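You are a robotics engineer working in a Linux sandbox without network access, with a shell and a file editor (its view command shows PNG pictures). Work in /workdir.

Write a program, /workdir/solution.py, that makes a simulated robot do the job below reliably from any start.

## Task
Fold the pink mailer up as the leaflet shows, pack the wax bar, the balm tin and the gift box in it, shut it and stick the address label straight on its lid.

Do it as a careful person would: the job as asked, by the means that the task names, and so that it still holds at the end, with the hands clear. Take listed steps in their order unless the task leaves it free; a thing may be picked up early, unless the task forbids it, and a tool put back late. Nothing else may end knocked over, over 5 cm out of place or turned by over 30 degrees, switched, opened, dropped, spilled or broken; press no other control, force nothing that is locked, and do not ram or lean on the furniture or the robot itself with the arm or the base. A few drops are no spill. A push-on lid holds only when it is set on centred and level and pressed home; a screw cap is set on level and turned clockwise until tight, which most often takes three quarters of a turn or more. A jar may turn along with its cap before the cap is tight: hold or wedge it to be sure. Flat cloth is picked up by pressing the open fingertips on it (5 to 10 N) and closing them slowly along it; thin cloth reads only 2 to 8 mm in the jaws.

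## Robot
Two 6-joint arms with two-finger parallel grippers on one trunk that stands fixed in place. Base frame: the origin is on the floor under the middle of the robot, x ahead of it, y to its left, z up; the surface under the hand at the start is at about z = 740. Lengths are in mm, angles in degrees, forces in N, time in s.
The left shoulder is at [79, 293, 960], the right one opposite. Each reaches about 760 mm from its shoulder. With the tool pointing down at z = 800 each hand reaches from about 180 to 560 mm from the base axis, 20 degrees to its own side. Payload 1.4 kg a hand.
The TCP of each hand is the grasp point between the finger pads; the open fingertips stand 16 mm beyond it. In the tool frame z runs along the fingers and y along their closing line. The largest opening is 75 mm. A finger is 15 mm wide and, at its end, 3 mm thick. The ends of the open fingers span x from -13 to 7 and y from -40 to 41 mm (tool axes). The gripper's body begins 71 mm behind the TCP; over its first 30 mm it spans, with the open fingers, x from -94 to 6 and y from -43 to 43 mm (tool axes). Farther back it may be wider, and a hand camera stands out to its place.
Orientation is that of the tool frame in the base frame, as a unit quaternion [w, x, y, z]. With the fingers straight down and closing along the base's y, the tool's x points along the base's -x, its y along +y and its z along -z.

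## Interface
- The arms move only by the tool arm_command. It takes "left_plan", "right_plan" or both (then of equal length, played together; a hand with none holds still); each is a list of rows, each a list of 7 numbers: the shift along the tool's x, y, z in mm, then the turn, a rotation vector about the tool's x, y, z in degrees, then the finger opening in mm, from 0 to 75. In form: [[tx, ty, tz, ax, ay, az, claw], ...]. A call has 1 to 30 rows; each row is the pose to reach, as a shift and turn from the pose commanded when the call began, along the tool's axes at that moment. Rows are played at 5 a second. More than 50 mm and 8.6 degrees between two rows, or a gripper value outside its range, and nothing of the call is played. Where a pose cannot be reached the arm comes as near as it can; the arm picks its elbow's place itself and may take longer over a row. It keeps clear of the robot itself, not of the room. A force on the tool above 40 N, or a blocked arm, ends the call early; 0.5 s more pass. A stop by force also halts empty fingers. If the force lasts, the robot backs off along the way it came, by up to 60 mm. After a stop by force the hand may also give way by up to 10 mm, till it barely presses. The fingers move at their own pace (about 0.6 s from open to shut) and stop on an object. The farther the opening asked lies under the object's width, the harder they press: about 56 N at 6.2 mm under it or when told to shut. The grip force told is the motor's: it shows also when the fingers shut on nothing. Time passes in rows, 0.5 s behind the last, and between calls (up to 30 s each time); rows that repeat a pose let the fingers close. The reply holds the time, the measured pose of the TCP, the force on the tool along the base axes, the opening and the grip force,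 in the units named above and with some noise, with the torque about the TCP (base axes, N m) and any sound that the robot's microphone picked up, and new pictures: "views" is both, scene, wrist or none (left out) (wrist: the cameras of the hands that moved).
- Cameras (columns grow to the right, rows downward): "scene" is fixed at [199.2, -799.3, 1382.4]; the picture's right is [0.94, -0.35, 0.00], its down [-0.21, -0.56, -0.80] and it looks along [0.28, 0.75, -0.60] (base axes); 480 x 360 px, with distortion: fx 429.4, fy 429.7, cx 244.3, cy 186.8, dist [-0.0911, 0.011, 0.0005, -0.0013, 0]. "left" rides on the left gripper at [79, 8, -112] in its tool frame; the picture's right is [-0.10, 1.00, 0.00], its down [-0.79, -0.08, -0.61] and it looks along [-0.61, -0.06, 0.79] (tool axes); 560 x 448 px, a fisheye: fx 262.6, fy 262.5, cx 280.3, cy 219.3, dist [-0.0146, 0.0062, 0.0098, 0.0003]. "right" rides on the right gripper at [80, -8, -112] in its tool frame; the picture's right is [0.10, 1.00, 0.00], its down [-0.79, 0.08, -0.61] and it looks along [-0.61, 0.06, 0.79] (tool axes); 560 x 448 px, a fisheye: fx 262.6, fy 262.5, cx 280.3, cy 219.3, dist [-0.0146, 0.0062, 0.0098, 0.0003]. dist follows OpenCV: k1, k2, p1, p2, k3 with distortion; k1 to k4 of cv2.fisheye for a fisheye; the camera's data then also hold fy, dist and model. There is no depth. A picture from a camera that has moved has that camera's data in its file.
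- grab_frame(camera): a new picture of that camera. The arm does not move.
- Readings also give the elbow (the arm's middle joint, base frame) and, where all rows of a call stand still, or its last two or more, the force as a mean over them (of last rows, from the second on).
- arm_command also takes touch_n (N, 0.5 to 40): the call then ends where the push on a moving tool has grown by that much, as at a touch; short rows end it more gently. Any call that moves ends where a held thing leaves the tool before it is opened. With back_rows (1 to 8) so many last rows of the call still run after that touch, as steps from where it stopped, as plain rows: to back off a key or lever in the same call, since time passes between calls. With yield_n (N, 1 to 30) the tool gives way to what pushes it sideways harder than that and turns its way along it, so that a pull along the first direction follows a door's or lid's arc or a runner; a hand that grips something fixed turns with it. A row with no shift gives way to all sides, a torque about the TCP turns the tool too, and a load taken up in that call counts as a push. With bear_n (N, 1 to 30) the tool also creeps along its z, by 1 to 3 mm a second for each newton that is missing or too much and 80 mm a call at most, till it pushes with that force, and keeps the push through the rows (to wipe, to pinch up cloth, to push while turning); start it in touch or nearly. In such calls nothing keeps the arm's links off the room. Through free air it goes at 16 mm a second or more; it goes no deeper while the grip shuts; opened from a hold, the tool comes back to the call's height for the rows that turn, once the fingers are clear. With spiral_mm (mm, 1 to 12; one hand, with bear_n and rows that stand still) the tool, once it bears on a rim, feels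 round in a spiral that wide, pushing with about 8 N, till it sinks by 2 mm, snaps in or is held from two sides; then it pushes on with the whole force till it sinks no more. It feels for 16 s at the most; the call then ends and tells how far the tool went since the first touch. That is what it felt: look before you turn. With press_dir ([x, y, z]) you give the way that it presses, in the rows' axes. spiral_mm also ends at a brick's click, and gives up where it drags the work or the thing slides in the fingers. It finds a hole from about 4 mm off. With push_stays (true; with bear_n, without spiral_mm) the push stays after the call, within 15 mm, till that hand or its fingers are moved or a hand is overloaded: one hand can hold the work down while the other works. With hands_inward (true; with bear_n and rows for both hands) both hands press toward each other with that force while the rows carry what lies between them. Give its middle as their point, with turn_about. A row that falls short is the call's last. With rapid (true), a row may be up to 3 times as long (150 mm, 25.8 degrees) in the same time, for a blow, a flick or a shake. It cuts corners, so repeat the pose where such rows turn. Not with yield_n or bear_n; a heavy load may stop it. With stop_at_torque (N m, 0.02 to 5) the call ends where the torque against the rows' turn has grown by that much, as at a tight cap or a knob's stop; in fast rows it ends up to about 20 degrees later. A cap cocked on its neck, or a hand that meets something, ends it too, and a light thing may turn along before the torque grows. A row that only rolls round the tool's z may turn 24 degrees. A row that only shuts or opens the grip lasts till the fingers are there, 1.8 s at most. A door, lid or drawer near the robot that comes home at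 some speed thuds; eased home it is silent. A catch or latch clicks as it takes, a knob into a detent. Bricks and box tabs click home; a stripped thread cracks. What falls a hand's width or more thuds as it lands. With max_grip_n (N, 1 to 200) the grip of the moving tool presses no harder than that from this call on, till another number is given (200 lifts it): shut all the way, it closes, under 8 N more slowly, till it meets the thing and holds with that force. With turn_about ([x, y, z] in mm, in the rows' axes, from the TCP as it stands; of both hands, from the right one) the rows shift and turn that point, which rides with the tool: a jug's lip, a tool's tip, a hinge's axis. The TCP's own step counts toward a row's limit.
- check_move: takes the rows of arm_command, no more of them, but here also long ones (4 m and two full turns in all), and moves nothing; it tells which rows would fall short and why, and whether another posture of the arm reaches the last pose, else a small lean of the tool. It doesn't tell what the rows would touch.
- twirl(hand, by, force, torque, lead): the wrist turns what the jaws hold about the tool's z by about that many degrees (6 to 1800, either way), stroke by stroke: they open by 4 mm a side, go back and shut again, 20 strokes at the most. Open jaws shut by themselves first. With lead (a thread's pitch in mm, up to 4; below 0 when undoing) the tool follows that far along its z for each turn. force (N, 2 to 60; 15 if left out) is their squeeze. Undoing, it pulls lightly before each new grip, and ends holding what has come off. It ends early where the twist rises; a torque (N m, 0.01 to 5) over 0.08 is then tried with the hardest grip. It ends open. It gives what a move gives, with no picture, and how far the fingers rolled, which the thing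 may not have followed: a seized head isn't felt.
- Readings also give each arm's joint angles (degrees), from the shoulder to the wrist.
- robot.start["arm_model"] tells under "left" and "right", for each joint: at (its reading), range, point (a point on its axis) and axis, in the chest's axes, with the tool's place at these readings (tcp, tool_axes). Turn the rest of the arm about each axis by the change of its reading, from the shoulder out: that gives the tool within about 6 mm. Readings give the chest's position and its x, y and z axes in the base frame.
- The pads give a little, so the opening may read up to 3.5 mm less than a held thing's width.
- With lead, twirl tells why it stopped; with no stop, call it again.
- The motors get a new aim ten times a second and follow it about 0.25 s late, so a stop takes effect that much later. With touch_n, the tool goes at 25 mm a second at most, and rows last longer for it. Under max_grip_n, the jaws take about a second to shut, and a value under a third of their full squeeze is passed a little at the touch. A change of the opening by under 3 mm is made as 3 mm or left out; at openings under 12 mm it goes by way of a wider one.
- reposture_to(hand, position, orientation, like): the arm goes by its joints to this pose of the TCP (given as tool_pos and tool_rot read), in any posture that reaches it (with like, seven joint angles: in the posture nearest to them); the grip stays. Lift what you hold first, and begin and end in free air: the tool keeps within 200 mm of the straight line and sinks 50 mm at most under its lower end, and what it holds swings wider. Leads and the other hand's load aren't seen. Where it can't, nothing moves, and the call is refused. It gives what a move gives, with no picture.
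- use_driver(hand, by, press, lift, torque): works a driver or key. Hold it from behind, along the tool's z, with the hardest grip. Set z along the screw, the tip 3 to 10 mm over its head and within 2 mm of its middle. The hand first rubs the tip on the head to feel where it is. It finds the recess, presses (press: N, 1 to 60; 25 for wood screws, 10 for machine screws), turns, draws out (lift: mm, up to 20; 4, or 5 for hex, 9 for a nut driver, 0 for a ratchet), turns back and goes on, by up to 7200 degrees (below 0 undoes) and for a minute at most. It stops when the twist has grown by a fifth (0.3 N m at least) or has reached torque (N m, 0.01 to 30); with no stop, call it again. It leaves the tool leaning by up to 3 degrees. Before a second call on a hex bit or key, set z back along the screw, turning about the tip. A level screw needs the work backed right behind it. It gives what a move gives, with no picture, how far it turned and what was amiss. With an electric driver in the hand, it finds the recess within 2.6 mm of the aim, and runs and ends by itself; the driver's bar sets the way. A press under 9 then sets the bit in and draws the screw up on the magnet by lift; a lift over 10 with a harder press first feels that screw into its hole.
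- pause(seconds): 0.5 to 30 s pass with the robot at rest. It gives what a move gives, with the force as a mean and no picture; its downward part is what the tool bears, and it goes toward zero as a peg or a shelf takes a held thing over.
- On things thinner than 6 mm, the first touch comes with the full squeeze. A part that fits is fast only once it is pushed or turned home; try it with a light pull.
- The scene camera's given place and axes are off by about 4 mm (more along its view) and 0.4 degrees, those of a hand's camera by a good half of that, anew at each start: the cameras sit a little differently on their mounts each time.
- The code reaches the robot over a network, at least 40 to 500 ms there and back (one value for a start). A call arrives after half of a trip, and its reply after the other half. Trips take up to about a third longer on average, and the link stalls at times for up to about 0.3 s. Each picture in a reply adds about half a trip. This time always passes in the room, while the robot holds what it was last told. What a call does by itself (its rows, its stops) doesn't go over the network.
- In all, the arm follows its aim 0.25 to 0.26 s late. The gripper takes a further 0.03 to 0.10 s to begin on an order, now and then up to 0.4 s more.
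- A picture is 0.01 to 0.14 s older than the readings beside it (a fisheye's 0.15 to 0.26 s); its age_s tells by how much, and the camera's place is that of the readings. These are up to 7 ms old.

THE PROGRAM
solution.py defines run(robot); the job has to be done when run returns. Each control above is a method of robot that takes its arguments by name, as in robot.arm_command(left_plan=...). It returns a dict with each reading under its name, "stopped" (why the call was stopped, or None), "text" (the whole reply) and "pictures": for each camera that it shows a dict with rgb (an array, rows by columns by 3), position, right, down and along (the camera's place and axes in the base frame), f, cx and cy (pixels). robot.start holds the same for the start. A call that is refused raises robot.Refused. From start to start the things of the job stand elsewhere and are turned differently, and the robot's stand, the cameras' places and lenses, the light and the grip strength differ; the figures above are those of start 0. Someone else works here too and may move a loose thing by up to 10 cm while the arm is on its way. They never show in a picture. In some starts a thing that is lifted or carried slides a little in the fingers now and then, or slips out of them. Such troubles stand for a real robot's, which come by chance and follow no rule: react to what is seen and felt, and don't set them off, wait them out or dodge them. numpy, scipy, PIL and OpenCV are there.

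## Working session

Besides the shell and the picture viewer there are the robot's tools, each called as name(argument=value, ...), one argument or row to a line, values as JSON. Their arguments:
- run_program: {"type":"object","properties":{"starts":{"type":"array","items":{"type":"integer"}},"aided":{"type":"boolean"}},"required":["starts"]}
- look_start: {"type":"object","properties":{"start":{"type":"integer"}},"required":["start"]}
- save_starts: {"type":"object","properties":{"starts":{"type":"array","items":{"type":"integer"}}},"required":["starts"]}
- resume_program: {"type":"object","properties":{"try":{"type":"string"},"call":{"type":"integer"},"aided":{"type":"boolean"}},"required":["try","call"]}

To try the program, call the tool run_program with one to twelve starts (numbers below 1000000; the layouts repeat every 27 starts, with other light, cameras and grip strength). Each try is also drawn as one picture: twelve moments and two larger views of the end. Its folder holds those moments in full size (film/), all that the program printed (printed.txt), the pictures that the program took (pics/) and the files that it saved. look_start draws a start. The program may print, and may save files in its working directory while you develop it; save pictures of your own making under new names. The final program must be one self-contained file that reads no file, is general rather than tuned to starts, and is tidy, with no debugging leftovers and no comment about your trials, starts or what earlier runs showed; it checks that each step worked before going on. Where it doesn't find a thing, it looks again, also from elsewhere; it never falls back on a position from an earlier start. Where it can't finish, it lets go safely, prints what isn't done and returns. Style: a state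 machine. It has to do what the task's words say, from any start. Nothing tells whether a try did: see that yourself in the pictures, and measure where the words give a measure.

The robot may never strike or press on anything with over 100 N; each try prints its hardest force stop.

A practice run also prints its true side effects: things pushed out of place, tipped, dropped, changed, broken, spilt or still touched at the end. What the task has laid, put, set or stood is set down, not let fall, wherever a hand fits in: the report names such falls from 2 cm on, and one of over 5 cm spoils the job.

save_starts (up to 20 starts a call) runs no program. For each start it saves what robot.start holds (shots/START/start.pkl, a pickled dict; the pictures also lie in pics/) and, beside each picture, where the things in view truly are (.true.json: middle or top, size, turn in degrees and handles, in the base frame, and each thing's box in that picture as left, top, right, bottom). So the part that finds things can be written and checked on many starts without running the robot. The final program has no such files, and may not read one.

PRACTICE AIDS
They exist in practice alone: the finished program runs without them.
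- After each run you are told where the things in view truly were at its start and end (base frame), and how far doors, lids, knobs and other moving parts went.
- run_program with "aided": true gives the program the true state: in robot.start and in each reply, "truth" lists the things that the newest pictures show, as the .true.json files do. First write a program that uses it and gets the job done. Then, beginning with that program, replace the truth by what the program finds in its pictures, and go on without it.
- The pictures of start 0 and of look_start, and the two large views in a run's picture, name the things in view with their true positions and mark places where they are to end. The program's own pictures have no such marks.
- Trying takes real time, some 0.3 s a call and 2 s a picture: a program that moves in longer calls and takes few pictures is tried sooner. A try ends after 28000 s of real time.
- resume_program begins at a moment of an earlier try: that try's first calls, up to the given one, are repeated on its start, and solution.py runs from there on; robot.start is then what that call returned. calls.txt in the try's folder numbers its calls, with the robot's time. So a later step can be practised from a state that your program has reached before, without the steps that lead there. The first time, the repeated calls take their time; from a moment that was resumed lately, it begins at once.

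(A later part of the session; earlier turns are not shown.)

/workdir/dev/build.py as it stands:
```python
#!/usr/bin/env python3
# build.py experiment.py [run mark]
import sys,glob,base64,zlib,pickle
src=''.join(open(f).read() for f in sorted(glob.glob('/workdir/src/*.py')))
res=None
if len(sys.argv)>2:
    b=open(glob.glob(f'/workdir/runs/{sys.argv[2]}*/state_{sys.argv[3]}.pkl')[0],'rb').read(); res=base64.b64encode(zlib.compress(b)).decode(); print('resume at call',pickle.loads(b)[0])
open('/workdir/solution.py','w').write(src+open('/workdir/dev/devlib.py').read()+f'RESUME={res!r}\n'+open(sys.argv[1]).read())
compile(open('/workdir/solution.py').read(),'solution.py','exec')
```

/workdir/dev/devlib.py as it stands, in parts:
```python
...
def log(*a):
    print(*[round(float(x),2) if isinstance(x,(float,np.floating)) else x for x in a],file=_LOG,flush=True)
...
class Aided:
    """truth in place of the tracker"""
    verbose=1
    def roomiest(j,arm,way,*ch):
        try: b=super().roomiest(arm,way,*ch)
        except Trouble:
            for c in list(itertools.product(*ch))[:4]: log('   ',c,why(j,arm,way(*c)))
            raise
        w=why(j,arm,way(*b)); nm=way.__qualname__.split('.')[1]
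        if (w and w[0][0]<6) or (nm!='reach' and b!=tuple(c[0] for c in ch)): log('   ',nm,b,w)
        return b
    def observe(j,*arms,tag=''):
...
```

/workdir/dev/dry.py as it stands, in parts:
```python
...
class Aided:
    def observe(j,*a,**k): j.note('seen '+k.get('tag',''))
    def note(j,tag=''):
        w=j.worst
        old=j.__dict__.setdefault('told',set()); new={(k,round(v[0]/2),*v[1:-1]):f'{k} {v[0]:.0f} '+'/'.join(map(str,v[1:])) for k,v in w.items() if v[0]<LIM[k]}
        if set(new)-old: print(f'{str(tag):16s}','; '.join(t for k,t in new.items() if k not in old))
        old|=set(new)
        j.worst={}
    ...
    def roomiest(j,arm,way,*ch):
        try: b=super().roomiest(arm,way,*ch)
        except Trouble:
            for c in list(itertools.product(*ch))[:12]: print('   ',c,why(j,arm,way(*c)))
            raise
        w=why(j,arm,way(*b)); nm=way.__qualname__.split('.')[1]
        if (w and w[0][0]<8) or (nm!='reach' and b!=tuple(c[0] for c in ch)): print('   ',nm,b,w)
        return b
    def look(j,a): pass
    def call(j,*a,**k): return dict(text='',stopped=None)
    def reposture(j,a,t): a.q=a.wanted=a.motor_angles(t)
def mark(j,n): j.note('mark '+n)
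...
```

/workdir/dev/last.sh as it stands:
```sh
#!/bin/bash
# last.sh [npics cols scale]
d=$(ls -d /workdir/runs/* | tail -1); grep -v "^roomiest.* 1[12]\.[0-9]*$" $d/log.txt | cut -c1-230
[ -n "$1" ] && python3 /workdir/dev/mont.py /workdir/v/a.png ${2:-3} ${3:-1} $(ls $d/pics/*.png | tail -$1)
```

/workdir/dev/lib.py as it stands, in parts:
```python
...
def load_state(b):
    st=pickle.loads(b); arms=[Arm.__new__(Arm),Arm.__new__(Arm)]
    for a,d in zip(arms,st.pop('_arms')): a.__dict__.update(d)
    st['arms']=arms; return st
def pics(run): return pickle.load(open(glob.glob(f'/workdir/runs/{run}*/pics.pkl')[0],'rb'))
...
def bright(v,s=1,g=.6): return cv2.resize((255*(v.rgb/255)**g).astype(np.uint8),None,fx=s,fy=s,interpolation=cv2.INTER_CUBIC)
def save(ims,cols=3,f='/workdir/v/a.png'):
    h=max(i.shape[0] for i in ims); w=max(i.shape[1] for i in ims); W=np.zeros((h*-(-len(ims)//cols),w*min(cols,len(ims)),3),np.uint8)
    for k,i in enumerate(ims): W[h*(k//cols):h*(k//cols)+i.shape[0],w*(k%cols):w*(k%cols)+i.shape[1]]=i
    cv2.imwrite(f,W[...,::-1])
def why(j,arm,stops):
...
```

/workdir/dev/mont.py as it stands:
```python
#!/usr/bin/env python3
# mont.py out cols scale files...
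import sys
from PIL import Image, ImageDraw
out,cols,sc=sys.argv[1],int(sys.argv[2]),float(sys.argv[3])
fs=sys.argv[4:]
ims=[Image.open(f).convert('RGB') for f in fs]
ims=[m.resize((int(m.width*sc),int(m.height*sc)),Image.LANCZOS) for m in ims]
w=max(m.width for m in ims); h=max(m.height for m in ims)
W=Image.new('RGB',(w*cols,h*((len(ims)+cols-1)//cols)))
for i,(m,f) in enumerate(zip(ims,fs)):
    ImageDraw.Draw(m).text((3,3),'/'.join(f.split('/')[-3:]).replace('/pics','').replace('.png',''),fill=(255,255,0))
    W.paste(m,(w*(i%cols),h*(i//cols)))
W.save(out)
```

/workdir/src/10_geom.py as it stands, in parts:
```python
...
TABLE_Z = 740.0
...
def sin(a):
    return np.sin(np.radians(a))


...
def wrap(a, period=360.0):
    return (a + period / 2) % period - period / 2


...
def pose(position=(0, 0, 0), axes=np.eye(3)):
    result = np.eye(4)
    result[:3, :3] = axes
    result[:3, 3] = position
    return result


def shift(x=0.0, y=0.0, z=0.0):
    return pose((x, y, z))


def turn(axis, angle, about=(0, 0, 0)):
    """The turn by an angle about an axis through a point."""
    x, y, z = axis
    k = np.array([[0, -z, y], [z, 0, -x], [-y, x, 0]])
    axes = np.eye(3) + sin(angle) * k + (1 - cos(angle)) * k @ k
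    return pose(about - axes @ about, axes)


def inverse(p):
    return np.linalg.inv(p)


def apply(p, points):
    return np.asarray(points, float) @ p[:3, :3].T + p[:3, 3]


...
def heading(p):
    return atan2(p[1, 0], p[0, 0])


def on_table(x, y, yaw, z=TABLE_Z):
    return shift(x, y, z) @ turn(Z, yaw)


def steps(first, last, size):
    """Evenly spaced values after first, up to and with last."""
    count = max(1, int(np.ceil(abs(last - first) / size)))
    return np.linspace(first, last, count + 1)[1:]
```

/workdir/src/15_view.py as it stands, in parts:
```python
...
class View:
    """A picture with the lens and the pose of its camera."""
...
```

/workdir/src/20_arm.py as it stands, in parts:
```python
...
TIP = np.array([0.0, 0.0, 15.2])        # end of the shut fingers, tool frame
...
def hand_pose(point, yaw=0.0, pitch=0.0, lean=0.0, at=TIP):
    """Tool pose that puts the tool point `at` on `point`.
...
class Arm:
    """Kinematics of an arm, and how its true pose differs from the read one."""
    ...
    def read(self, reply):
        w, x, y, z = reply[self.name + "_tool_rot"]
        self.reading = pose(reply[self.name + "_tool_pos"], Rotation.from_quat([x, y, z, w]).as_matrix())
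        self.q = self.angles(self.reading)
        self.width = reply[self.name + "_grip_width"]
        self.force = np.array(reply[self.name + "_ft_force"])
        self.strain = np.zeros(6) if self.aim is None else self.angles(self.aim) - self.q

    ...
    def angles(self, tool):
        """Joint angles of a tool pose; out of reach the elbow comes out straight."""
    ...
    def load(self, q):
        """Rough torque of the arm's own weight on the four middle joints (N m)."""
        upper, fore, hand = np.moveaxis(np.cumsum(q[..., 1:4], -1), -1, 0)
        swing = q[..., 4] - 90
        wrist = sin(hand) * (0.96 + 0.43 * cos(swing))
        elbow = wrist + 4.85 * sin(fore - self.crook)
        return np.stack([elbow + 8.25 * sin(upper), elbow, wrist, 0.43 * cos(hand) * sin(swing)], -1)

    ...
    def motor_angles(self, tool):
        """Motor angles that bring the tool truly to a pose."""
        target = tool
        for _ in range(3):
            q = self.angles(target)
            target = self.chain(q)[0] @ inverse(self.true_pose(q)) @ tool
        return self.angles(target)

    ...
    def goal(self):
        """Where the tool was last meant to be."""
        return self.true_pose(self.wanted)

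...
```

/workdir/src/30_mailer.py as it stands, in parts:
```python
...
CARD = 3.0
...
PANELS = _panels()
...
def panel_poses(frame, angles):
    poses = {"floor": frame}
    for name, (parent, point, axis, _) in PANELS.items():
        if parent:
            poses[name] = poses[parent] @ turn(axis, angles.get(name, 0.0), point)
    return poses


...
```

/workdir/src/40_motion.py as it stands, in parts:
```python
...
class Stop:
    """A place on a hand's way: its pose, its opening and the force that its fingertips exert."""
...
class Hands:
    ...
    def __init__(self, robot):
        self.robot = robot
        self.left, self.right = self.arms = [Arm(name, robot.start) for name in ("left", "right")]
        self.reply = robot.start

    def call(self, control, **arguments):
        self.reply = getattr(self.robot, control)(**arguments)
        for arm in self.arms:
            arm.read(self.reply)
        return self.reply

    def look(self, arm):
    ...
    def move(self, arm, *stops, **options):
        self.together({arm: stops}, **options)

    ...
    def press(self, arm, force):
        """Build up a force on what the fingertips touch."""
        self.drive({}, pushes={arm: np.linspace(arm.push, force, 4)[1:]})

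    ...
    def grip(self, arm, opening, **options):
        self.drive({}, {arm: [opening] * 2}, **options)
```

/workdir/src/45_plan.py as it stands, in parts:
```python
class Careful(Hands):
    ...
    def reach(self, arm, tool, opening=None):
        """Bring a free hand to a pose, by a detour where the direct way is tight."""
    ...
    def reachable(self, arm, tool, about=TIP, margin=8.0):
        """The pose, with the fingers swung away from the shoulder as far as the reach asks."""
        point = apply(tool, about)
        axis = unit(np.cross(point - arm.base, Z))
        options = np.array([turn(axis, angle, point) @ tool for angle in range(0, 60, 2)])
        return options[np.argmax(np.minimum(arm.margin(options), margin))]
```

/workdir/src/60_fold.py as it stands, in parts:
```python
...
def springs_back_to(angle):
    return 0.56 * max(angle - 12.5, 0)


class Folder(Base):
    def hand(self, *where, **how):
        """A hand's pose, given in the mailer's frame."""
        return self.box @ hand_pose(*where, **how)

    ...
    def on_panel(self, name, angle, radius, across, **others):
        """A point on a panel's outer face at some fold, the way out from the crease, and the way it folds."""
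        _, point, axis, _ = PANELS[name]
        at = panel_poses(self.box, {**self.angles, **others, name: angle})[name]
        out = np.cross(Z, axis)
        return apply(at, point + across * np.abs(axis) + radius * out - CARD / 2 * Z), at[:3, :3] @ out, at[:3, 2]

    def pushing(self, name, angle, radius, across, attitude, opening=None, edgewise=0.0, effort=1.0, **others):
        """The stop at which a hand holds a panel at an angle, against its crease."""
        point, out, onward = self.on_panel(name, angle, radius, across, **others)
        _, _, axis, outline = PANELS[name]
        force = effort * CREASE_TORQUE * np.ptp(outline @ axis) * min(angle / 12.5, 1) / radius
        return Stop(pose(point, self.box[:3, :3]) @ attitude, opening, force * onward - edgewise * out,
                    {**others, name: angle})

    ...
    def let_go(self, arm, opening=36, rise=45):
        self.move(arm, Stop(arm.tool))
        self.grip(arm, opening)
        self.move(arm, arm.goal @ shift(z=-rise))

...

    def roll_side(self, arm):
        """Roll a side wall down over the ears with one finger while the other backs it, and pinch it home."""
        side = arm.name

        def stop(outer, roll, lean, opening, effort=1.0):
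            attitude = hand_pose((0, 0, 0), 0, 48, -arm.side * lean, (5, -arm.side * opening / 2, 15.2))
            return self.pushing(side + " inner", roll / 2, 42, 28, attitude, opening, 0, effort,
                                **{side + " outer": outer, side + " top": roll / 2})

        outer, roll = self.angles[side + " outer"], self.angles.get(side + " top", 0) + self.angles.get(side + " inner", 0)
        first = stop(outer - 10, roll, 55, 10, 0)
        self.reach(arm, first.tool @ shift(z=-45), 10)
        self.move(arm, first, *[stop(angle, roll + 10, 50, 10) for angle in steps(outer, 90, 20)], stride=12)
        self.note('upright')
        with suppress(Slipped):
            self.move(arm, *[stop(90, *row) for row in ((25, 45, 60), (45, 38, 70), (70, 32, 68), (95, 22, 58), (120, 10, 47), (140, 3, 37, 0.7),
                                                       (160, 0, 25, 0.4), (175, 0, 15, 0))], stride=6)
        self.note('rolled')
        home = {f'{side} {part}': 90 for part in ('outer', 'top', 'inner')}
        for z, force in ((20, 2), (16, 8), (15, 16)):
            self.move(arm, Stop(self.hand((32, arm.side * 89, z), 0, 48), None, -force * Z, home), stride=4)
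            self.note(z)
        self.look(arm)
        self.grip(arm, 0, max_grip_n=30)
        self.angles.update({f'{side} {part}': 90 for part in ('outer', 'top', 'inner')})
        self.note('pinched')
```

```bash
cd /workdir && python3 - <<'E'
s=open('src/60_fold.py').read()
a=s.index("        home = {f'{side} {part}'"); 
s=s[:a]+'''        home = {f"{side} {part}": 90 for part in ("outer", "top", "inner")}
        self.move(arm, Stop(self.hand((32, arm.side * 89, 18), 0, 48), None, -3 * Z, home), stride=4)
        self.clicks = 0
        for force in (10, 10, 10, 16, 16, 22, 22, 26, 26):
            self.press(arm, -force * Z)
            self.grip(arm, 0, max_grip_n=45)
            self.fine('tight')
            self.grip(arm, 13)
            self.fine('loose')
            if self.clicks:
                break
        self.angles.update(home)
'''
open('src/60_fold.py','w').write(s)
s=open('src/40_motion.py').read()
s=s.replace("""        for arm in self.arms:
            arm.read(self.reply)
""","""        for arm in self.arms:
            arm.read(self.reply)
        self.clicks += sum(line.count("click") for line in self.reply["text"].splitlines() if line.startswith("heard"))
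""").replace("""        self.reply = robot.start
""","""        self.reply = robot.start
        self.clicks = 0
""")
open('src/40_motion.py','w').write(s)
s=open('dev/devlib.py').read()
s=s.replace("    verbose=1\n","    verbose=1; clicks=0\n")
open('dev/devlib.py','w').write(s)
E
cat > exp/e11.py <<'E'
class Job(Aided,Folder):
    def fine(j,t):
        if not DRY: R=j.right; log(t,[j.robot.ang['right '+k] for k in('outer','top','inner')],R.force,R.width,j.reply['right_grip_force'],apply(inverse(j.box)@R.tool,TIP))
def experiment(j):
    L,R=j.arms
    if DRY:
        j.angles={k:90 for k in PANELS if 'ear' in k or k in('front','back','left outer','left top','left inner')}; j.angles.update({'right outer':29})
        j.reposture(L,j.hand((0,90,45),0,48)); L.opening=36; j.reposture(R,j.hand((4,-88,12),0,29)); R.opening=2
    j.move(L,Stop(j.hand((5,89.8,40),0,48),angles={'left top':90,'left inner':90,'left outer':90})); j.grip(L,0); j.press(L,-5*Z)
    j.let_go(R); j.observe(R); mark(j,'left')
    j.roll_side(R)
    j.let_go(R); j.observe(R,L); mark(j,'folded')
E
python3 dev/dry.py exp/e11.py 401 7 2;  python3 dev/build.py exp/e11.py 038 end
```

```text
===== 401.0 7.0 2.0
seen             card 3 knuckles/right wing/r/0; finger -3 finger -1/right front ear/r/0
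    reach (60, 0, 0) [(-2, 'plate', 'feeder', 19), (6, 'knuckles', 'tuck', 3), (8, 'finger -1', 'feeder', 19)]
upright          room -8 knuckles/feeder/r/0; card 8 knuckles/tuck/r/swing; finger -2 tip 1/left front ear/l/swing
rolled           card 7 plate/right top/r/7
seen             card -1 plate/right top/r/0
resume at call 171
```

resume_program(
  try="038_start13",
  call=171,
  aided=true,
)

```text
start 13: the program ran to its end; ended at 504 s after 33 calls; force stops 0; side effects: order box left side is still touched; order box left inner is still touched; picture: runs/039_start13/film.png
truly, at the start (base frame, mm): pink mailer middle [380.0, -39.0, 741.0], turned -100.0 degrees; wax bar middle [434.0, 320.0, 753.0], turned -90.0 degrees; pink mailer inside top [384.0, -39.0, 743.0], turned -100.0 degrees; balm tin middle [346.0, 315.0, 753.0], turned -79.0 degrees; gift box middle [522.0, 325.0, 753.0], turned -83.0 degrees; address label middle [439.0, -390.0, 815.0], turned -100.0 degrees; pink mailer left inner wall middle [415.0, 155.0, 741.0], turned to 0.0 degrees (shut 90.0, open 0.0); pink mailer left wall top middle [409.0, 121.0, 741.0], turned to 0.0 degrees (shut 90.0, open 0.0); pink mailer left front ear middle [315.0, 90.0, 741.0], turned to -0.0 degrees (shut 90.0, open 0.0); order tray middle [434.0, 320.0, 744.0], turned -87.0 degrees; pink mailer left outer wall middle [403.0, 85.0, 741.0], turned to -0.0 degrees (shut 90.0, open 0.0); label feeder middle [476.0, -396.0, 777.0], turned -100.0 degrees; pink mailer left back ear middle [487.0, 59.0, 741.0], turned to 0.0 degrees (shut 90.0, open 0.0); pink mailer right inner wall middle [345.0, -233.0, 741.0], turned to 0.0 degrees (shut 90.0, open 0.0); pink mailer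 front wall middle [293.0, -23.0, 741.0], turned to 0.0 degrees (shut 90.0, open 0.0); pink mailer right wall top middle [351.0, -198.0, 741.0], turned to 0.0 degrees (shut 90.0, open 0.0)
truly, at the end (base frame, mm): pink mailer middle [402.0, 6.0, 741.0], turned -86.0 degrees; wax bar middle [434.0, 320.0, 753.0], turned -90.0 degrees; balm tin middle [346.0, 315.0, 753.0], turned -79.0 degrees; gift box middle [522.0, 325.0, 753.0], turned -83.0 degrees; address label middle [439.0, -390.0, 815.0], turned -100.0 degrees; pink mailer left inner wall middle [396.0, 93.0, 774.0], turned to 89.8 degrees (shut 90.0, open 0.0); pink mailer left wall top middle [396.0, 95.0, 806.0], turned to 90.6 degrees (shut 90.0, open 0.0); pink mailer left outer wall middle [396.0, 99.0, 774.0], turned to 90.2 degrees (shut 90.0, open 0.0); pink mailer right wall top middle [408.0, -84.0, 806.0], turned to 93.0 degrees (shut 90.0, open 0.0); pink mailer right front ear middle [376.0, -86.0, 772.0], turned to 89.5 degrees (shut 90.0, open 0.0); pink mailer left front ear middle [365.0, 94.0, 772.0], turned to 89.8 degrees (shut 90.0, open 0.0); pink mailer right outer wall middle [408.0, -87.0, 774.0], turned to 89.6 degrees (shut 90.0, open 0.0); pink mailer right inner wall middle [407.0, -80.0, 774.0], turned to 86.4 degrees (shut 90.0, open 0.0); pink mailer left lid wing middle [453.0, 116.0, 862.0], turned to 0.0 degrees (shut 90.0, open 0.0); pink mailer front wall middle [346.0, 2.0, 774.0], turned to 90.6 degrees (shut 90.0, open 0.0); pink mailer right lid wing middle [467.0, -96.0, 862.0], turned to 0.0 degrees (shut 90.0, open 0.0)
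truly, parts that move: pink mailer left inner wall turns from 90 (shut) to 0 (open) degrees: 0 at the start, 0 to 109 on the way, 89.8 at the end; pink mailer left wall top turns from 90 (shut) to 0 (open) degrees: 0 at the start, 0 to 90.6 on the way, 90.6 at the end; pink mailer left front ear turns from 90 (shut) to 0 (open) degrees: -0 at the start, -0 to 90 on the way, 89.8 at the end; pink mailer left outer wall turns from 90 (shut) to 0 (open) degrees: -0 at the start, -0 to 90.4 on the way, 90.2 at the end; pink mailer left back ear turns from 90 (shut) to 0 (open) degrees: 0 at the start, 0 to 90 on the way, 89.8 at the end; pink mailer right inner wall turns from 90 (shut) to 0 (open) degrees: 0 at the start, 0 to 110.2 on the way, 86.4 at the end; pink mailer front wall turns from 90 (shut) to 0 (open) degrees: 0 at the start, 0 to 91.4 on the way, 90.6 at the end; pink mailer right wall top turns from 90 (shut) to 0 (open) degrees: 0 at the start, 0 to 94 on the way, 93 at the end
```

```bash
cd /workdir && dev/last.sh
```

```text
[178] seen  [400.7   6.6] 2.3 front=91 back=87 LFE=90 LBE=90 LO=90 LT=91 LI=90 RFE=85 RBE=78 RO=26 RT=1 RI=1
== mark left 178 t 452.0
[182] upright [399.0, 3.0, 742.0] 2.0 0 front=91 back=87 LFE=90 LBE=90 LO=90 LT=91 LI=90 RFE=90 RBE=90 RO=90 RT=8 RI=7 | l (5,87,40) (0,-3,0) F(1,1,6) w9 r (29,-89,113) (-2,2,0) F(-1,-3,1) w10
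[183] rolled [400.0, 5.0, 741.0] 3.0 0 RT=87 RI=78 | l (5,89,40) (0,-1,0) F(1,0,6) w9 r (33,-82,37) (2,6,8) F(-4,-1,7) w18
tight [90.3, 81.9, 84.2] [-10.3  -5.4  27.3] 16.8 49.7 [ 36.8 -79.8  37.2]
loose [90.3, 81.2, 85.3] [-10.6  -5.8  26.7] 16.8 49.7 [ 36.9 -79.9  37.1]
tight [90.4, 79.0, 88.6] [-11.1  -6.   25.3] 16.2 50.7 [ 36.6 -80.6  36.7]
loose [90.3, 78.5, 89.3] [-9.3 -4.8 24.7] 16.0 29.6 [ 37.  -80.3  37.4]
tight [90.4, 76.9, 91.9] [-10.   -6.5  25.1] 15.3 49.7 [ 36.8 -80.8  36.9]
loose [90.3, 76.4, 92.6] [-8.9 -4.4 24.3] 15.3 24.9 [ 37.  -81.1  36.7]
tight [90.4, 74.5, 95.8] [-10.7  -5.8  32.5] 14.3 49.9 [ 36.6 -81.3  34.3]
loose [90.3, 73.9, 96.7] [-5.1 -2.5 26.3] 14.7 16.9 [ 36.3 -81.8  31.9]
tight [90.0, 69.9, 110.2] [-6.3 -0.9 26.8] 8.6 49.8 [ 37.1 -84.   31.5]
  ! 199 heard: click, click
loose [90.4, 94.0, 86.3] [-1.4 -3.4 26.8] 14.3 8.6 [ 26.1 -86.3  17.2]
[204] seen  [403.1   9.9] 3.88 front=91 back=89 LFE=90 LBE=90 LO=90 LT=91 LI=90 RFE=90 RBE=90 RO=90 RT=93 RI=86
== mark folded 204 t 502.2
== mark end 204 t 502.2
real 105.25 cpu 1.96 pics 3
```

```bash
cd /workdir && python3 - <<'E'
s=open('src/60_fold.py').read()
a=s.index("    def roll_side"); 
s=s[:a]+'''    def roll_side(self, arm):
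        """Roll a side wall down over the ears with one finger while the other backs it, and press its tabs home."""
        side = arm.name

        def stop(outer, roll, radius, lean, opening, effort=1.0):
            attitude = hand_pose((0, 0, 0), 0, 48, -arm.side * lean, (5, -arm.side * opening / 2, 15.2))
            return self.pushing(side + " inner", 0.6 * roll, radius, 28, attitude, opening, 0, effort,
                                **{side + " outer": outer, side + " top": 0.4 * roll})

        outer, roll = self.angles[side + " outer"], self.angles.get(side + " top", 0) + self.angles.get(side + " inner", 0)
        first = stop(outer - 10, roll, 52, 42, 10, 0)
        self.reach(arm, first.tool @ shift(z=-45), 10)
        self.move(arm, first, *[stop(angle, roll + 10, 54, 45, 10) for angle in steps(outer, 90, 20)], stride=12)
        self.note('upright')
        for row in ((25, 54, 45, 60), (45, 54, 40, 72), (70, 54, 34, 74), (95, 53, 22, 68), (120, 52, 10, 56), (140, 50, 3, 43, 0.7),
                                                       (160, 48, 0, 27, 0.4), (175, 46, 0, 15, 0)):
            with suppress(Slipped):
                self.move(arm, stop(90, *row), stride=6)
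            self.note(row[0])
        self.grip(arm, 0, max_grip_n=45)
        self.fine('pinched')
        self.grip(arm, 13)
        home = {f"{side} {part}": 90 for part in ("outer", "top", "inner")}
        self.move(arm, Stop(self.hand((32, arm.side * 89, 18), 0, 48), None, -3 * Z, home), stride=4)
        self.clicks = 0
        for force in (6, 6, 12, 12, 18, 18, 24, 24):
            self.press(arm, -force * Z)
            self.grip(arm, 0, max_grip_n=45)
            self.fine('tight')
            self.grip(arm, 13)
            self.fine('loose')
            if self.clicks:
                break
        self.angles.update(home)
'''
open('src/60_fold.py','w').write(s)
E
cat > exp/e11.py <<'E'
class Job(Aided,Folder):
    def fine(j,t):
        if not DRY: R=j.right; log(t,[j.robot.ang['right '+k] for k in('outer','top','inner')],R.force,R.width,j.reply['right_grip_force'],apply(inverse(j.box)@R.tool,TIP))
def experiment(j):
    L,R=j.arms
    if DRY:
        j.angles={k:90 for k in PANELS if 'ear' in k or k in('front','back','left outer','left top','left inner')}; j.angles.update({'right outer':26})
        j.reposture(L,j.hand((5,90,40),0,48)); L.opening=9; j.reposture(R,j.hand((-20,-88,55),0,29)); R.opening=36
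    j.roll_side(R)
    j.let_go(R); j.observe(R,L); mark(j,'folded')
E
python3 dev/dry.py exp/e11.py 401 7 2;  python3 dev/build.py exp/e11.py 039 left
```

```text
===== 401.0 7.0 2.0
upright          room 3 plate/feeder/r/0; finger -1 tip -1/left inner/l/swing
160              card 5 plate/right top/r/0
seen             card -1 plate/right top/r/0
resume at call 178
```

resume_program(
  try="039_start13",
  call=178,
  aided=true,
)

```text
start 13: the program ran to its end; ended at 512 s after 32 calls; force stops 0; side effects: order box left side is still touched; order box left inner is still touched; picture: runs/040_start13/film.png
truly, at the start (base frame, mm): pink mailer middle [380.0, -39.0, 741.0], turned -100.0 degrees; wax bar middle [434.0, 320.0, 753.0], turned -90.0 degrees; pink mailer inside top [384.0, -39.0, 743.0], turned -100.0 degrees; balm tin middle [346.0, 315.0, 753.0], turned -79.0 degrees; gift box middle [522.0, 325.0, 753.0], turned -83.0 degrees; address label middle [439.0, -390.0, 815.0], turned -100.0 degrees; pink mailer left inner wall middle [415.0, 155.0, 741.0], turned to 0.0 degrees (shut 90.0, open 0.0); pink mailer left wall top middle [409.0, 121.0, 741.0], turned to 0.0 degrees (shut 90.0, open 0.0); pink mailer left front ear middle [315.0, 90.0, 741.0], turned to -0.0 degrees (shut 90.0, open 0.0); order tray middle [434.0, 320.0, 744.0], turned -87.0 degrees; pink mailer left outer wall middle [403.0, 85.0, 741.0], turned to -0.0 degrees (shut 90.0, open 0.0); label feeder middle [476.0, -396.0, 777.0], turned -100.0 degrees; pink mailer left back ear middle [487.0, 59.0, 741.0], turned to 0.0 degrees (shut 90.0, open 0.0); pink mailer right inner wall middle [345.0, -233.0, 741.0], turned to 0.0 degrees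 (shut 90.0, open 0.0); pink mailer front wall middle [293.0, -23.0, 741.0], turned to 0.0 degrees (shut 90.0, open 0.0); pink mailer right wall top middle [351.0, -198.0, 741.0], turned to 0.0 degrees (shut 90.0, open 0.0)
truly, at the end (base frame, mm): pink mailer middle [399.0, 4.0, 741.0], turned -87.0 degrees; wax bar middle [434.0, 320.0, 753.0], turned -90.0 degrees; balm tin middle [346.0, 315.0, 753.0], turned -79.0 degrees; gift box middle [522.0, 325.0, 753.0], turned -83.0 degrees; address label middle [439.0, -390.0, 815.0], turned -100.0 degrees; pink mailer right wall top middle [403.0, -86.0, 807.0], turned to 87.9 degrees (shut 90.0, open 0.0); pink mailer left inner wall middle [395.0, 90.0, 774.0], turned to 89.7 degrees (shut 90.0, open 0.0); pink mailer left wall top middle [395.0, 93.0, 806.0], turned to 90.7 degrees (shut 90.0, open 0.0); pink mailer left outer wall middle [395.0, 97.0, 774.0], turned to 90.0 degrees (shut 90.0, open 0.0); pink mailer left front ear middle [363.0, 92.0, 773.0], turned to 89.6 degrees (shut 90.0, open 0.0); pink mailer right inner wall middle [403.0, -83.0, 775.0], turned to 91.5 degrees (shut 90.0, open 0.0); pink mailer right outer wall middle [403.0, -90.0, 774.0], turned to 89.6 degrees (shut 90.0, open 0.0); pink mailer right front ear middle [371.0, -88.0, 773.0], turned to 89.5 degrees (shut 90.0, open 0.0); pink mailer right lid wing middle [462.0, -99.0, 862.0], turned to 0.0 degrees (shut 90.0, open 0.0); pink mailer left lid wing middle [453.0, 112.0, 862.0], turned to 0.0 degrees (shut 90.0, open 0.0); pink mailer front wall middle [342.0, 1.0, 774.0], turned to 89.2 degrees (shut 90.0, open 0.0)
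truly, parts that move: pink mailer left inner wall turns from 90 (shut) to 0 (open) degrees: 0 at the start, 0 to 89.8 on the way, 89.7 at the end; pink mailer left wall top turns from 90 (shut) to 0 (open) degrees: 0 at the start, 0 to 90.7 on the way, 90.7 at the end; pink mailer left front ear turns from 90 (shut) to 0 (open) degrees: -0 at the start, -0 to 89.8 on the way, 89.6 at the end; pink mailer left outer wall turns from 90 (shut) to 0 (open) degrees: -0 at the start, -0 to 90.2 on the way, 90 at the end; pink mailer left back ear turns from 90 (shut) to 0 (open) degrees: 0 at the start, 0 to 89.8 on the way, 89.6 at the end; pink mailer right inner wall turns from 90 (shut) to 0 (open) degrees: 0 at the start, 0 to 111.1 on the way, 91.5 at the end; pink mailer front wall turns from 90 (shut) to 0 (open) degrees: 0 at the start, 0 to 91.2 on the way, 89.2 at the end; pink mailer right wall top turns from 90 (shut) to 0 (open) degrees: 0 at the start, 0 to 98 on the way, 87.9 at the end
```

```bash
cd /workdir && dev/last.sh
```

```text
[182] upright [399.0, 3.0, 742.0] 2.0 0 front=91 back=87 LFE=90 LBE=90 LO=90 LT=91 LI=90 RBE=90 RO=90 RT=8 RI=6 | l (5,87,40) (1,-3,0) F(1,-1,5) w9 r (30,-87,127) (-2,2,1) F(-1,-2,1) w10
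[183] 25 RFE=90 RT=14 RI=12 | r (29,-93,104) (-2,1,0) F(0,-1,2) w61
[184] 45 [399.0, 3.0, 741.0] 2.0 0 RT=32 RI=14 | r (28,-83,89) (-3,1,-3) F(-2,-2,2) w70
[185] 70 RT=58 | r (27,-72,71) (-4,0,-4) F(-2,-1,3) w73
[186] 95 RT=88 RI=12 | r (26,-71,53) (-5,-2,-6) F(0,0,2) w70
[187] 120 RO=87 RT=91 RI=31 | r (30,-71,43) (-1,0,-2) F(0,0,2) w56
[188] 140 RO=89 RT=98 RI=41 | r (31,-75,36) (-1,1,0) F(-2,0,3) w44
[189] 160 RI=62 | r (32,-81,31) (1,2,2) F(-2,-1,3) w25
[190] 175 [400.0, 4.0, 742.0] 3.0 0 RT=79 RI=91 | l (5,89,40) (0,-1,0) F(1,-1,8) w9 r (35,-85,32) (4,4,5) F(-1,0,0) w16
pinched [90.0, 70.3, 109.8] [ 0.6  2.3 -2. ] 8.6 49.9 [ 34.7 -89.7  31.3]
tight [90.0, 69.9, 110.2] [-2.5  0.6 12.9] 8.4 50.2 [ 31.6 -88.1  22.2]
loose [90.3, 69.2, 109.5] [-3.2 -3.1 17.1] 12.6 1.4 [ 31.7 -86.6  22. ]
tight [90.0, 70.3, 109.8] [-2.8  1.6 12.8] 8.4 49.7 [ 31.9 -87.4  22.2]
loose [90.3, 69.2, 109.5] [-2.4 -2.  17.4] 12.6 0.8 [ 32.  -86.2  22. ]
tight [90.0, 68.9, 111.1] [-1.4 -0.4 19.9] 8.6 50.6 [ 31.5 -86.6  21.8]
loose [89.9, 70.3, 107.0] [-2.3 -3.6 23.6] 12.6 0.8 [ 31.3 -85.7  21.5]
tight [89.8, 76.3, 104.0] [-2.3  0.8 19.6] 8.6 49.9 [ 31.4 -87.5  21.1]
  ! 205 heard: click, click
loose [89.9, 88.7, 91.5] [-0.3 -0.5 21.8] 12.6 0.2 [ 31.  -86.3  19.3]
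[210] seen  [400.5   7.5] 2.78 front=89 back=89 LFE=90 LO=90 LT=91 LI=90 RFE=90 RBE=90 RO=90 RT=88 RI=92
== mark folded 210 t 511.1
== mark end 210 t 511.1
real 102.81 cpu 1.81 pics 2
```

```bash
cd /workdir && python3 - <<'E'
s=open('src/60_fold.py').read()
a=s.index("    def roll_side"); 
s=s[:a]+'''    def roll_side(self, arm):
        """Roll a side wall down over the ears with one finger while the other backs it, and pinch it flat."""
        side = arm.name

        def stop(outer, roll, radius, lean, opening, effort=1.0):
            top = np.interp(roll, (0, 25, 100, 160, 180), (0, 13, 88, 88, 70))
            attitude = hand_pose((0, 0, 0), 0, 48, -arm.side * lean, (5, -arm.side * opening / 2, 15.2))
            return self.pushing(side + " inner", roll - top, radius, 28, attitude, opening, 0, effort,
                                **{side + " outer": outer, side + " top": top})

        outer, roll = self.angles[side + " outer"], self.angles.get(side + " top", 0) + self.angles.get(side + " inner", 0)
        first = stop(outer - 10, roll, 52, 42, 10, 0)
        self.reach(arm, first.tool @ shift(z=-45), 10)
        self.move(arm, first, *[stop(angle, roll + 10, 54, 45, 10) for angle in steps(outer, 90, 20)], stride=12)
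        self.note('upright')
        with suppress(Slipped):
            self.move(arm, *[stop(90, *row) for row in (
                (25, 54, 45, 60), (45, 54, 40, 72), (70, 54, 33, 74), (95, 53, 22, 70), (120, 52, 10, 57),
                (140, 51, 3, 45, 0.7), (160, 50, 0, 28, 0.4), (175, 48, 0, 15, 0))], stride=6)
        self.note('rolled')
        self.grip(arm, 0, max_grip_n=45)
        self.note('pinched')

    def press_tabs(self, arm):
        """Bear on the rolled wall with the palm, and work it with the fingers until its tabs click home."""
        home = {f"{arm.name} {part}": 90 for part in ("outer", "top", "inner")}
        self.clicks = 0
        self.grip(arm, 13)
        self.move(arm, Stop(self.hand((32, arm.side * 89, 18), 0, 48), None, -3 * Z, home), stride=4)
        for force in (12, 12, 16, 16, 20, 20, 24, 24):
            self.press(arm, -force * Z)
            self.grip(arm, 0)
            self.grip(arm, 13)
            self.note(force)
            if self.clicks:
                break
        self.angles.update(home)

    def hold_wall(self, arm, x=5, pitch=40):
        """Take a finished side wall by its faces."""
        wall = {f"{arm.name} {part}": 90 for part in ("outer", "top", "inner", "front ear", "back ear")}
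        tool = self.hand((x, arm.side * 89.8, 45), 0, pitch)
        self.reach(arm, tool @ shift(z=-50), 36)
        self.move(arm, Stop(tool, angles=wall))
        self.grip(arm, 0, max_grip_n=30)
        self.press(arm, -6 * Z)
'''
open('src/60_fold.py','w').write(s)
open('src/70_pack.py','w').write('''

# ---------------------------------------------------------------- packing

TRAY_Z = TABLE_Z + 4


class Ware:
    """A thing to pack. The fingers close along its y; place and yaw are given in the mailer's frame."""

    def __init__(self, name, size, symmetry, pitch, place, yaw):
        self.name, self.size, self.symmetry = name, np.array(size, float), symmetry
        self.pitch, self.place, self.yaw = pitch, place, yaw


WARES = [Ware("wax bar", (75, 45, 18), 180, 30, 0, 0),
         Ware("balm tin", (52, 52, 19), 10, 10, 49.5, -90),
         Ware("gift box", (52, 52, 18), 90, 34, -49.5, -90)]


class Packer(Folder):

    def pick(self, ware, at):
        arm = self.left
        hold = hand_pose((-1, 0, 3 + 7 * sin(ware.pitch)), 0, ware.pitch)
        opening = ware.size[1] + 20

        def way(angle):
            tool = at @ turn(Z, angle) @ hold
            return [Stop(shift(z=90) @ tool, opening), Stop(tool)]

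        angle, = self.roomiest(arm, way, sorted(range(0, 360, ware.symmetry), key=lambda a: abs(wrap(heading(at) + a + 20))))
        above, tool = [stop.tool for stop in way(angle)]
        self.reach(arm, above, opening)
        self.look(arm)
        self.move(arm, shift(z=28) @ tool)
        self.look(arm)
        self.move(arm, tool, stride=10)
        self.grip(arm, 0, max_grip_n=20)
        self.note('gripped')
        held = inverse(hold)
        self.move(arm, above)
        return held

    def put(self, ware, held):
        arm = self.left

        def tool(rise, aside=0.0):
            return self.box @ on_table(0, ware.place + aside * np.sign(ware.place), ware.yaw, CARD + rise) @ inverse(held)

        self.reach(arm, tool(90, 4))
        self.look(arm); self.look(self.right)
        self.move(arm, tool(30, 4), stride=12)
        self.note('over')
        self.move(arm, tool(4, 4), stride=5)
        self.note('low')
        self.move(arm, tool(3), Stop(tool(0), push=-2 * Z), stride=3)
        self.note('down')
        self.grip(arm, ware.size[1] + 4)
        self.note('open')
        self.move(arm, tool(20), tool(85), stride=8)
        self.look(arm); self.look(self.right)
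''')
s=open('dev/devlib.py').read()
s=s.replace("    def note(j,tag=''):\n        tag=I","""    def true_at(j,name):
        t=j.robot.truth[name]; return j.gauge@on_table(*t['centre'][:2],t['yaw'],t['foot_top_z'][0])
    def wares(j):
        for w in WARES: a=inverse(j.box)@j.true_at(w.name); log('    ',w.name,a[:3,3],heading(a),j.robot.truth[w.name]['tilt'])
    def note(j,tag=''):
        tag=I""")
open('dev/devlib.py','w').write(s)
s=open('dev/dry.py').read()
s=s.replace("    def look(j,a): pass","""    def true_at(j,name): return on_table(*{'wax bar':(500,320,-90,744),'balm tin':(410,315,0,744),'gift box':(600,325,0,744),'address label':(439,-390,-100,815)}[name])
    def wares(j): pass
    def look(j,a): pass""")
open('dev/dry.py','w').write(s)
E
cat > exp/e12.py <<'E'
class Job(Aided,Packer): pass
def experiment(j):
    L,R=j.arms
    if DRY:
        j.angles={k:90 for k in PANELS if k not in('lid','tuck','left wing','right wing')}; j.things.pop('items')
        j.reposture(L,j.hand((5,90,40),0,48)); L.opening=9; j.reposture(R,j.hand((0,-88,50),0,48)); R.opening=36
    j.let_go(L); j.move(R,R.goal@shift(z=-45)); j.reach(R,j.hand((-20,-190,200),90,20),75); j.observe(R,L)
    for w in WARES:
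        j.put(w,j.pick(w,j.true_at(w.name))); j.observe(R,L); j.wares()
    mark(j,'packed')
E
python3 dev/dry.py exp/e12.py 401 7 2 420 -120 0;  python3 dev/build.py exp/e12.py 040 folded
```

```text
===== 401.0 7.0 2.0
seen             finger -1 tip -1/left inner/l/0
over             joint 7 l/5/swing
over             card -21 wrist motor/tuck/l/0
low              card -13 wrist motor/tuck/l/0
down             card -3 wrist motor/lid/l/1
seen             card -21 wrist motor/tuck/l/1; finger 2 finger 1/lid/l/1
over             card -17 wrist motor/tuck/l/0
down             card -9 wrist motor/tuck/l/0
seen             card -18 wrist motor/tuck/l/0
===== 420.0 -120.0 0.0
seen             finger -1 tip -1/left inner/l/0
over             joint 7 l/5/swing
over             joint 6 l/6/swing; card -18 wrist motor/tuck/l/0
low              card -13 wrist motor/tuck/l/0
down             card -2 wrist motor/tuck/l/0
seen             joint 4 l/6/1; finger 2 finger 1/lid/l/1
over             card -11 wrist motor/tuck/l/0
low              card -13 wrist motor/tuck/l/0
down             card -8 wrist motor/tuck/l/0
resume at call 210
```

```bash
cd /workdir && cat > dev/t13.py <<'E'
exec(open('/workdir/dev/lib.py').read())
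n,st,truth,ang=pickle.load(open('/workdir/runs/018_start13/state_cal.pkl','rb')); st=load_state(pickle.dumps(st))
j=Folder.__new__(Folder); j.__dict__.update(st); L,R=j.left,j.right=j.arms; j.things={}
for a in j.arms: a.errors=Arm.ERROR_MEAN.copy()
print(L.limits.T)
A={k:90 for k in PANELS if k not in('lid','tuck','left wing','right wing')}
def wing(arm,phi,w,p,u=72,v=42):
    at=panel_poses(j.box,{**A,'lid':phi,arm.name+' wing':w})[arm.name+' wing']
    ref=panel_poses(pose(),{**A,arm.name+' wing':90})[arm.name+' wing']
    return at@inverse(ref)@hand_pose((56.5-v,arm.side*81.8,66.5+u),0,p)
for y in(-110,-50,10):
  for x in(420,460,500):
    j.box=on_table(x,y,0); j.angles=dict(A); out=[]
    for phi,w,p in((-20,0,55),(-20,45,55),(-20,90,55),(35,90,38),(45,90,38),(35,90,55)):
        for a in j.arms: a.wanted=a.motor_angles(wing(a,phi,w,p)); a.opening=3
        r=sorted([(*e,a.name[0]) for a in j.arms for e in why(j,a,[Stop(wing(a,phi,w,p),3,angles={'lid':phi,'left wing':w,'right wing':w})])],key=lambda e:e[0])
        out.append('/'.join(str(v)[:9] for v in r[0][:3]+r[0][4:]) if r else 'ok')
    print(x,y,out)
E
python3 dev/t13.py
```

```text
[[-148.  -88.    2.  -88.    2. -118.]
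 [ 173.  118.  175.   88.  178.  118.]]
420 -110 ['-80/joint/3/r', 'ok', 'ok', 'ok', '-102/joint/3/r', '-150/joint/3/r']
460 -110 ['-91/joint/3/r', 'ok', 'ok', 'ok', '-70/joint/3/r', '-112/joint/3/r']
500 -110 ['-87/joint/3/r', 'ok', 'ok', 'ok', '-43/joint/3/r', '-82/joint/3/r']
420 -50 ['-30/joint/3/r', 'ok', 'ok', 'ok', '-54/joint/3/r', '-105/joint/3/r']
460 -50 ['-68/joint/3/r', 'ok', 'ok', 'ok', '-37/joint/3/r', '-82/joint/3/r']
500 -50 ['-66/joint/3/r', 'ok', 'ok', 'ok', '-19/joint/3/r', '-60/joint/3/r']
420 10 ['-4/joint/3/l', 'ok', 'ok', 'ok', '-25/joint/3/l', '-79/joint/3/l']
460 10 ['-51/joint/6/l', 'ok', 'ok', 'ok', '-15/joint/3/l', '-61/joint/3/l']
500 10 ['-51/joint/6/l', 'ok', 'ok', 'ok', '-1/joint/3/l', '-43/joint/3/l']
```

```bash
cd /workdir && python3 - <<'E'
s=open('src/70_pack.py').read()
s=s.replace('''    def pick(self''','''    def lean_lid(self, arm, peak=-55):
        """Bend the upright lid back, out of the wrist's way."""
        def stop(angle, effort):
            attitude = hand_pose((0, 0, 0), -arm.side * 25, 55)
            point, _, onward = self.on_panel("lid", angle, 85, arm.side * 45)
            return Stop(pose(point + (CARD + 4) * onward, self.box[:3, :3]) @ attitude, 0, -effort * onward, {"lid": angle})

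        self.reach(arm, stop(18, 0).tool, 0)
        self.move(arm, stop(2, 0), *[stop(angle, 3) for angle in steps(0, peak, 12)], stride=10)
        self.note('bent')
        self.call("pause", seconds=3)
        self.move(arm, *[stop(angle, 0) for angle in steps(peak, 0, 15)], stride=12)
        self.angles["lid"] = -springs_back_to(-peak)
        self.note('leaning')

    def pick(self''')
open('src/70_pack.py','w').write(s)
E
cat > exp/e12.py <<'E'
class Job(Aided,Packer): pass
def experiment(j):
    L,R=j.arms
    if DRY:
        j.angles={k:90 for k in PANELS if k not in('lid','tuck','left wing','right wing')}; j.things.pop('items')
        j.reposture(L,j.hand((5,90,40),0,48)); L.opening=9; j.reposture(R,j.hand((0,-88,50),0,48)); R.opening=36
    j.move(R,R.goal@shift(z=-45)); j.lean_lid(R); j.let_go(L);  j.reach(R,j.reachable(R,j.hand((-20,-190,160),75,30)),75); j.observe(R,L); mark(j,'open')
    for w in WARES:
        j.put(w,j.pick(w,j.true_at(w.name))); j.observe(R,L); j.wares()
    mark(j,'packed')
E
python3 dev/dry.py exp/e12.py 401 7 2 420 -120 0;  python3 dev/build.py exp/e12.py 040 folded
```

```text
===== 401.0 7.0 2.0
bent             finger -1 tip -1/left inner/l/0
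low              card -5 camera/left top/l/0
down             card -7 camera/left top/l/1
seen             card 2 camera/left top/l/0
===== 420.0 -120.0 0.0
bent             finger -1 tip -1/left inner/l/0
over             joint 6 l/6/swing
seen             joint 4 l/6/1
low              card -5 camera/left top/l/0
down             card -7 camera/left top/l/1
seen             card 2 camera/left top/l/0
resume at call 210
```

```bash
cd /workdir && python3 - <<'E'
s=open('src/70_pack.py').read()
s=s.replace("symmetry, pitch, place, yaw):","symmetry, pitch, short, place, yaw):").replace("self.pitch, self.place, self.yaw = pitch, place, yaw","self.pitch, self.short, self.place, self.yaw = pitch, short, place, yaw")
s=s.replace("180, 30, 0, 0)","180, 25, 2, 0, 0)").replace("10, 10, 49.5","10, 10, 2, 49.5").replace("90, 34, -49.5","90, 23, 9, -49.5").replace("hand_pose((-1, 0, 3 +","hand_pose((-ware.short, 0, 4 +")
open('src/70_pack.py','w').write(s)
E
python3 dev/dry.py exp/e12.py 401 7 2;  python3 dev/build.py exp/e12.py 040 folded
```

```text
===== 401.0 7.0 2.0
bent             finger -1 tip -1/left inner/l/0
resume at call 210
```

resume_program(
  try="040_start13",
  call=210,
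  aided=true,
)

```text
start 13: the program ran to its end; ended at 660 s after 74 calls; force stops 0; side effects: none; picture: runs/041_start13/film.png
truly, at the start (base frame, mm): pink mailer middle [380.0, -39.0, 741.0], turned -100.0 degrees; wax bar middle [434.0, 320.0, 753.0], turned -90.0 degrees; pink mailer inside top [384.0, -39.0, 743.0], turned -100.0 degrees; balm tin middle [346.0, 315.0, 753.0], turned -79.0 degrees; gift box middle [522.0, 325.0, 753.0], turned -83.0 degrees; address label middle [439.0, -390.0, 815.0], turned -100.0 degrees; pink mailer left inner wall middle [415.0, 155.0, 741.0], turned to 0.0 degrees (shut 90.0, open 0.0); pink mailer left wall top middle [409.0, 121.0, 741.0], turned to 0.0 degrees (shut 90.0, open 0.0); pink mailer left front ear middle [315.0, 90.0, 741.0], turned to -0.0 degrees (shut 90.0, open 0.0); order tray middle [434.0, 320.0, 744.0], turned -87.0 degrees; pink mailer left outer wall middle [403.0, 85.0, 741.0], turned to -0.0 degrees (shut 90.0, open 0.0); label feeder middle [476.0, -396.0, 777.0], turned -100.0 degrees; pink mailer left back ear middle [487.0, 59.0, 741.0], turned to 0.0 degrees (shut 90.0, open 0.0); pink mailer right inner wall middle [345.0, -233.0, 741.0], turned to 0.0 degrees (shut 90.0, open 0.0); pink mailer front wall middle [293.0, -23.0, 741.0], turned to 0.0 degrees (shut 90.0, open 0.0); pink mailer right wall top middle [351.0, -198.0, 741.0], turned to 0.0 degrees (shut 90.0, open 0.0)
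truly, at the end (base frame, mm): pink mailer middle [402.0, -3.0, 741.0], turned -93.0 degrees; wax bar middle [398.0, 2.0, 752.0], turned 1.0 degrees; pink mailer inside top [406.0, -4.0, 743.0], turned -93.0 degrees; balm tin middle [401.0, 50.0, 752.0], turned -154.0 degrees; gift box middle [399.0, -48.0, 752.0], turned -180.0 degrees; address label middle [439.0, -390.0, 815.0], turned -100.0 degrees; pink mailer right wall top middle [397.0, -94.0, 807.0], turned to 87.8 degrees (shut 90.0, open 0.0); pink mailer lid middle [484.0, -8.0, 856.0], turned to -25.9 degrees (shut 90.0, open 0.0); pink mailer right inner wall middle [397.0, -90.0, 775.0], turned to 91.5 degrees (shut 90.0, open 0.0); pink mailer back wall middle [459.0, -7.0, 774.0], turned to 89.3 degrees (shut 90.0, open 0.0); pink mailer right outer wall middle [396.0, -97.0, 774.0], turned to 89.6 degrees (shut 90.0, open 0.0); pink mailer front wall middle [345.0, 0.0, 774.0], turned to 89.2 degrees (shut 90.0, open 0.0); pink mailer right back ear middle [428.0, -95.0, 773.0], turned to 89.5 degrees (shut 90.0, open 0.0); pink mailer right front ear middle [365.0, -92.0, 773.0], turned to 89.5 degrees (shut 90.0, open 0.0); pink mailer right lid wing middle [478.0, -114.0, 856.0], turned to 0.0 degrees (shut 90.0, open 0.0); pink mailer left wall top middle [407.0, 87.0, 807.0], turned to 89.6 degrees (shut 90.0, open 0.0)
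truly, parts that move: pink mailer left inner wall turns from 90 (shut) to 0 (open) degrees: 0 at the start, 0 to 89.8 on the way, 89.8 at the end; pink mailer left wall top turns from 90 (shut) to 0 (open) degrees: 0 at the start, 0 to 90.7 on the way, 89.6 at the end; pink mailer left front ear turns from 90 (shut) to 0 (open) degrees: -0 at the start, -0 to 89.8 on the way, 89.5 at the end; pink mailer left outer wall turns from 90 (shut) to 0 (open) degrees: -0 at the start, -0 to 90.2 on the way, 89.6 at the end; pink mailer left back ear turns from 90 (shut) to 0 (open) degrees: 0 at the start, 0 to 89.8 on the way, 89.5 at the end; pink mailer right inner wall turns from 90 (shut) to 0 (open) degrees: 0 at the start, 0 to 111.1 on the way, 91.5 at the end; pink mailer front wall turns from 90 (shut) to 0 (open) degrees: 0 at the start, 0 to 91.1 on the way, 89.2 at the end; pink mailer right wall top turns from 90 (shut) to 0 (open) degrees: 0 at the start, 0 to 98 on the way, 87.8 at the end
```

```bash
cd /workdir && dev/last.sh
```

```text
[213] bent [399.0, 4.0, 742.0] 3.0 0 front=89 back=85 lid=-49 LFE=90 LBE=90 LO=90 LT=91 LI=90 | l (5,87,40) (-1,-2,0) F(2,1,6) w9 r (125,-46,117) (1,-1,-2) F(-4,-1,2) w0
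[215] leaning [399.0, 4.0, 741.0] 3.0 0 back=89 lid=-27 RT=88 | r (53,-45,152) (0,0,0) F(2,1,0) w0
[221] seen  [400.2   4.5] 2.65 front=89 back=89 lid=-27 LFE=90 LO=90 LT=90 LI=90 RO=90 RT=88
== mark open 221 t 537.6
[229] gripped [399.0, 1.0, 741.0] 2.0 0 RFE=90 RBE=90 RO=90 RI=92 | l (49,321,9) (0,1,-2) F(0,-1,0) w44 r (-19,-187,161) (0,0,1) F(-1,0,-2) w75
[234] over [400.0, 1.0, 741.0] 2.0 0 LT=90 | l (-4,1,39) (-2,1,-1) F(1,1,2) w44
[235] low  | l (-4,0,12) (-2,0,-2) F(1,1,0) w44
[236] down  | l (-6,2,7) (-4,2,-3) F(0,0,4) w44
[237] open  | l (-8,1,6) (-6,1,-4) F(-1,0,1) w48
  (derived right outer 89.61
[242] seen  [400.9   4.4] 1.78 front=89 back=89 lid=-27 LFE=90 LO=90 LT=90 LI=90 RFE=90 RT=88 RI=92
     wax bar [-4.4  2.4  3. ] 0.43 0
     balm tin [-44.8 315.6   4. ] -80.57 0
     gift box [131.4 320.8   4. ] -84.57 0
[248] gripped  | l (-46,318,9) (1,1,0) F(0,0,0) w51
[253] over  | l (-1,55,38) (-1,0,0) F(0,0,0) w51
[254] low  | l (-2,56,13) (-2,0,1) F(0,1,1) w51
[255] down  | l (-4,54,8) (-4,3,0) F(-1,2,3) w51
[256] open [399.0, 1.0, 741.0] 2.0 0  | l (-4,55,5) (-4,3,-3) F(0,1,3) w56
  (derived right outer 89.43
[261] seen  [400.7   4.6] 1.96 front=89 back=89 lid=-27 LFE=90 LO=90 LT=90 LI=90 RT=88
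     wax bar [-4.3  1.2  3. ] 1.25 0
     balm tin [-4.8 49.3  3. ] -149.75 0
     gift box [132.5 320.2   4. ] -84.75 0
[269] gripped  | l (123,320,10) (-1,1,-1) F(0,1,0) w51
[276] over [405.0, -3.0, 741.0] -4.0 0  | l (-1,-43,40) (-1,2,0) F(0,-1,1) w51
[277] low  | l (-4,-42,11) (-4,2,-3) F(0,0,1) w51
[278] down  | l (-2,-37,7) (-2,4,-3) F(-1,-1,2) w51
[279] open [402.0, -3.0, 741.0] -3.0 0  | l (0,-36,6) (0,5,-3) F(-2,0,2) w56
  (derived left outer 89.72
[284] seen  [403.1   0.3] -3.11 front=89 back=89 lid=-26 LT=90 RFE=90 RBE=90 RO=90 RT=88 RI=92
     wax bar [-3.9  5.2  3. ] 4.32 0
     balm tin [-3.7 53.3  3. ] -150.68 0
     gift box [ -0.1 -44.6   3. ] -176.68 0
== mark packed 284 t 657.1
== mark end 284 t 657.1
real 175.53 cpu 5.44 pics 26
```

```bash
cd /workdir && cat > dev/t14.py <<'E'
exec(open('/workdir/dev/lib.py').read())
P=pics(sys.argv[1]); print([(i,p['n'],p['cam'][0]) for i,p in enumerate(P)])
s=float(sys.argv[2])
save([bright(View(P[int(i)]['pic']),s,.85)[::-1,::-1] for i in sys.argv[4:]],int(sys.argv[3]))
E
python3 dev/t14.py 041 0.8 4 2 3 4 5 10 11 12 19 20 21 22 23
```

```text
[(0, 220, 'r'), (1, 221, 'l'), (2, 225, 'l'), (3, 227, 'l'), (4, 232, 'l'), (5, 233, 'r'), (6, 239, 'l'), (7, 240, 'r'), (8, 241, 'r'), (9, 242, 'l'), (10, 244, 'l'), (11, 246, 'l'), (12, 251, 'l'), (13, 252, 'r'), (14, 258, 'l'), (15, 259, 'r'), (16, 260, 'r'), (17, 261, 'l'), (18, 265, 'l'), (19, 267, 'l'), (20, 274, 'l'), (21, 275, 'r'), (22, 281, 'l'), (23, 282, 'r'), (24, 283, 'r'), (25, 284, 'l')]
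```

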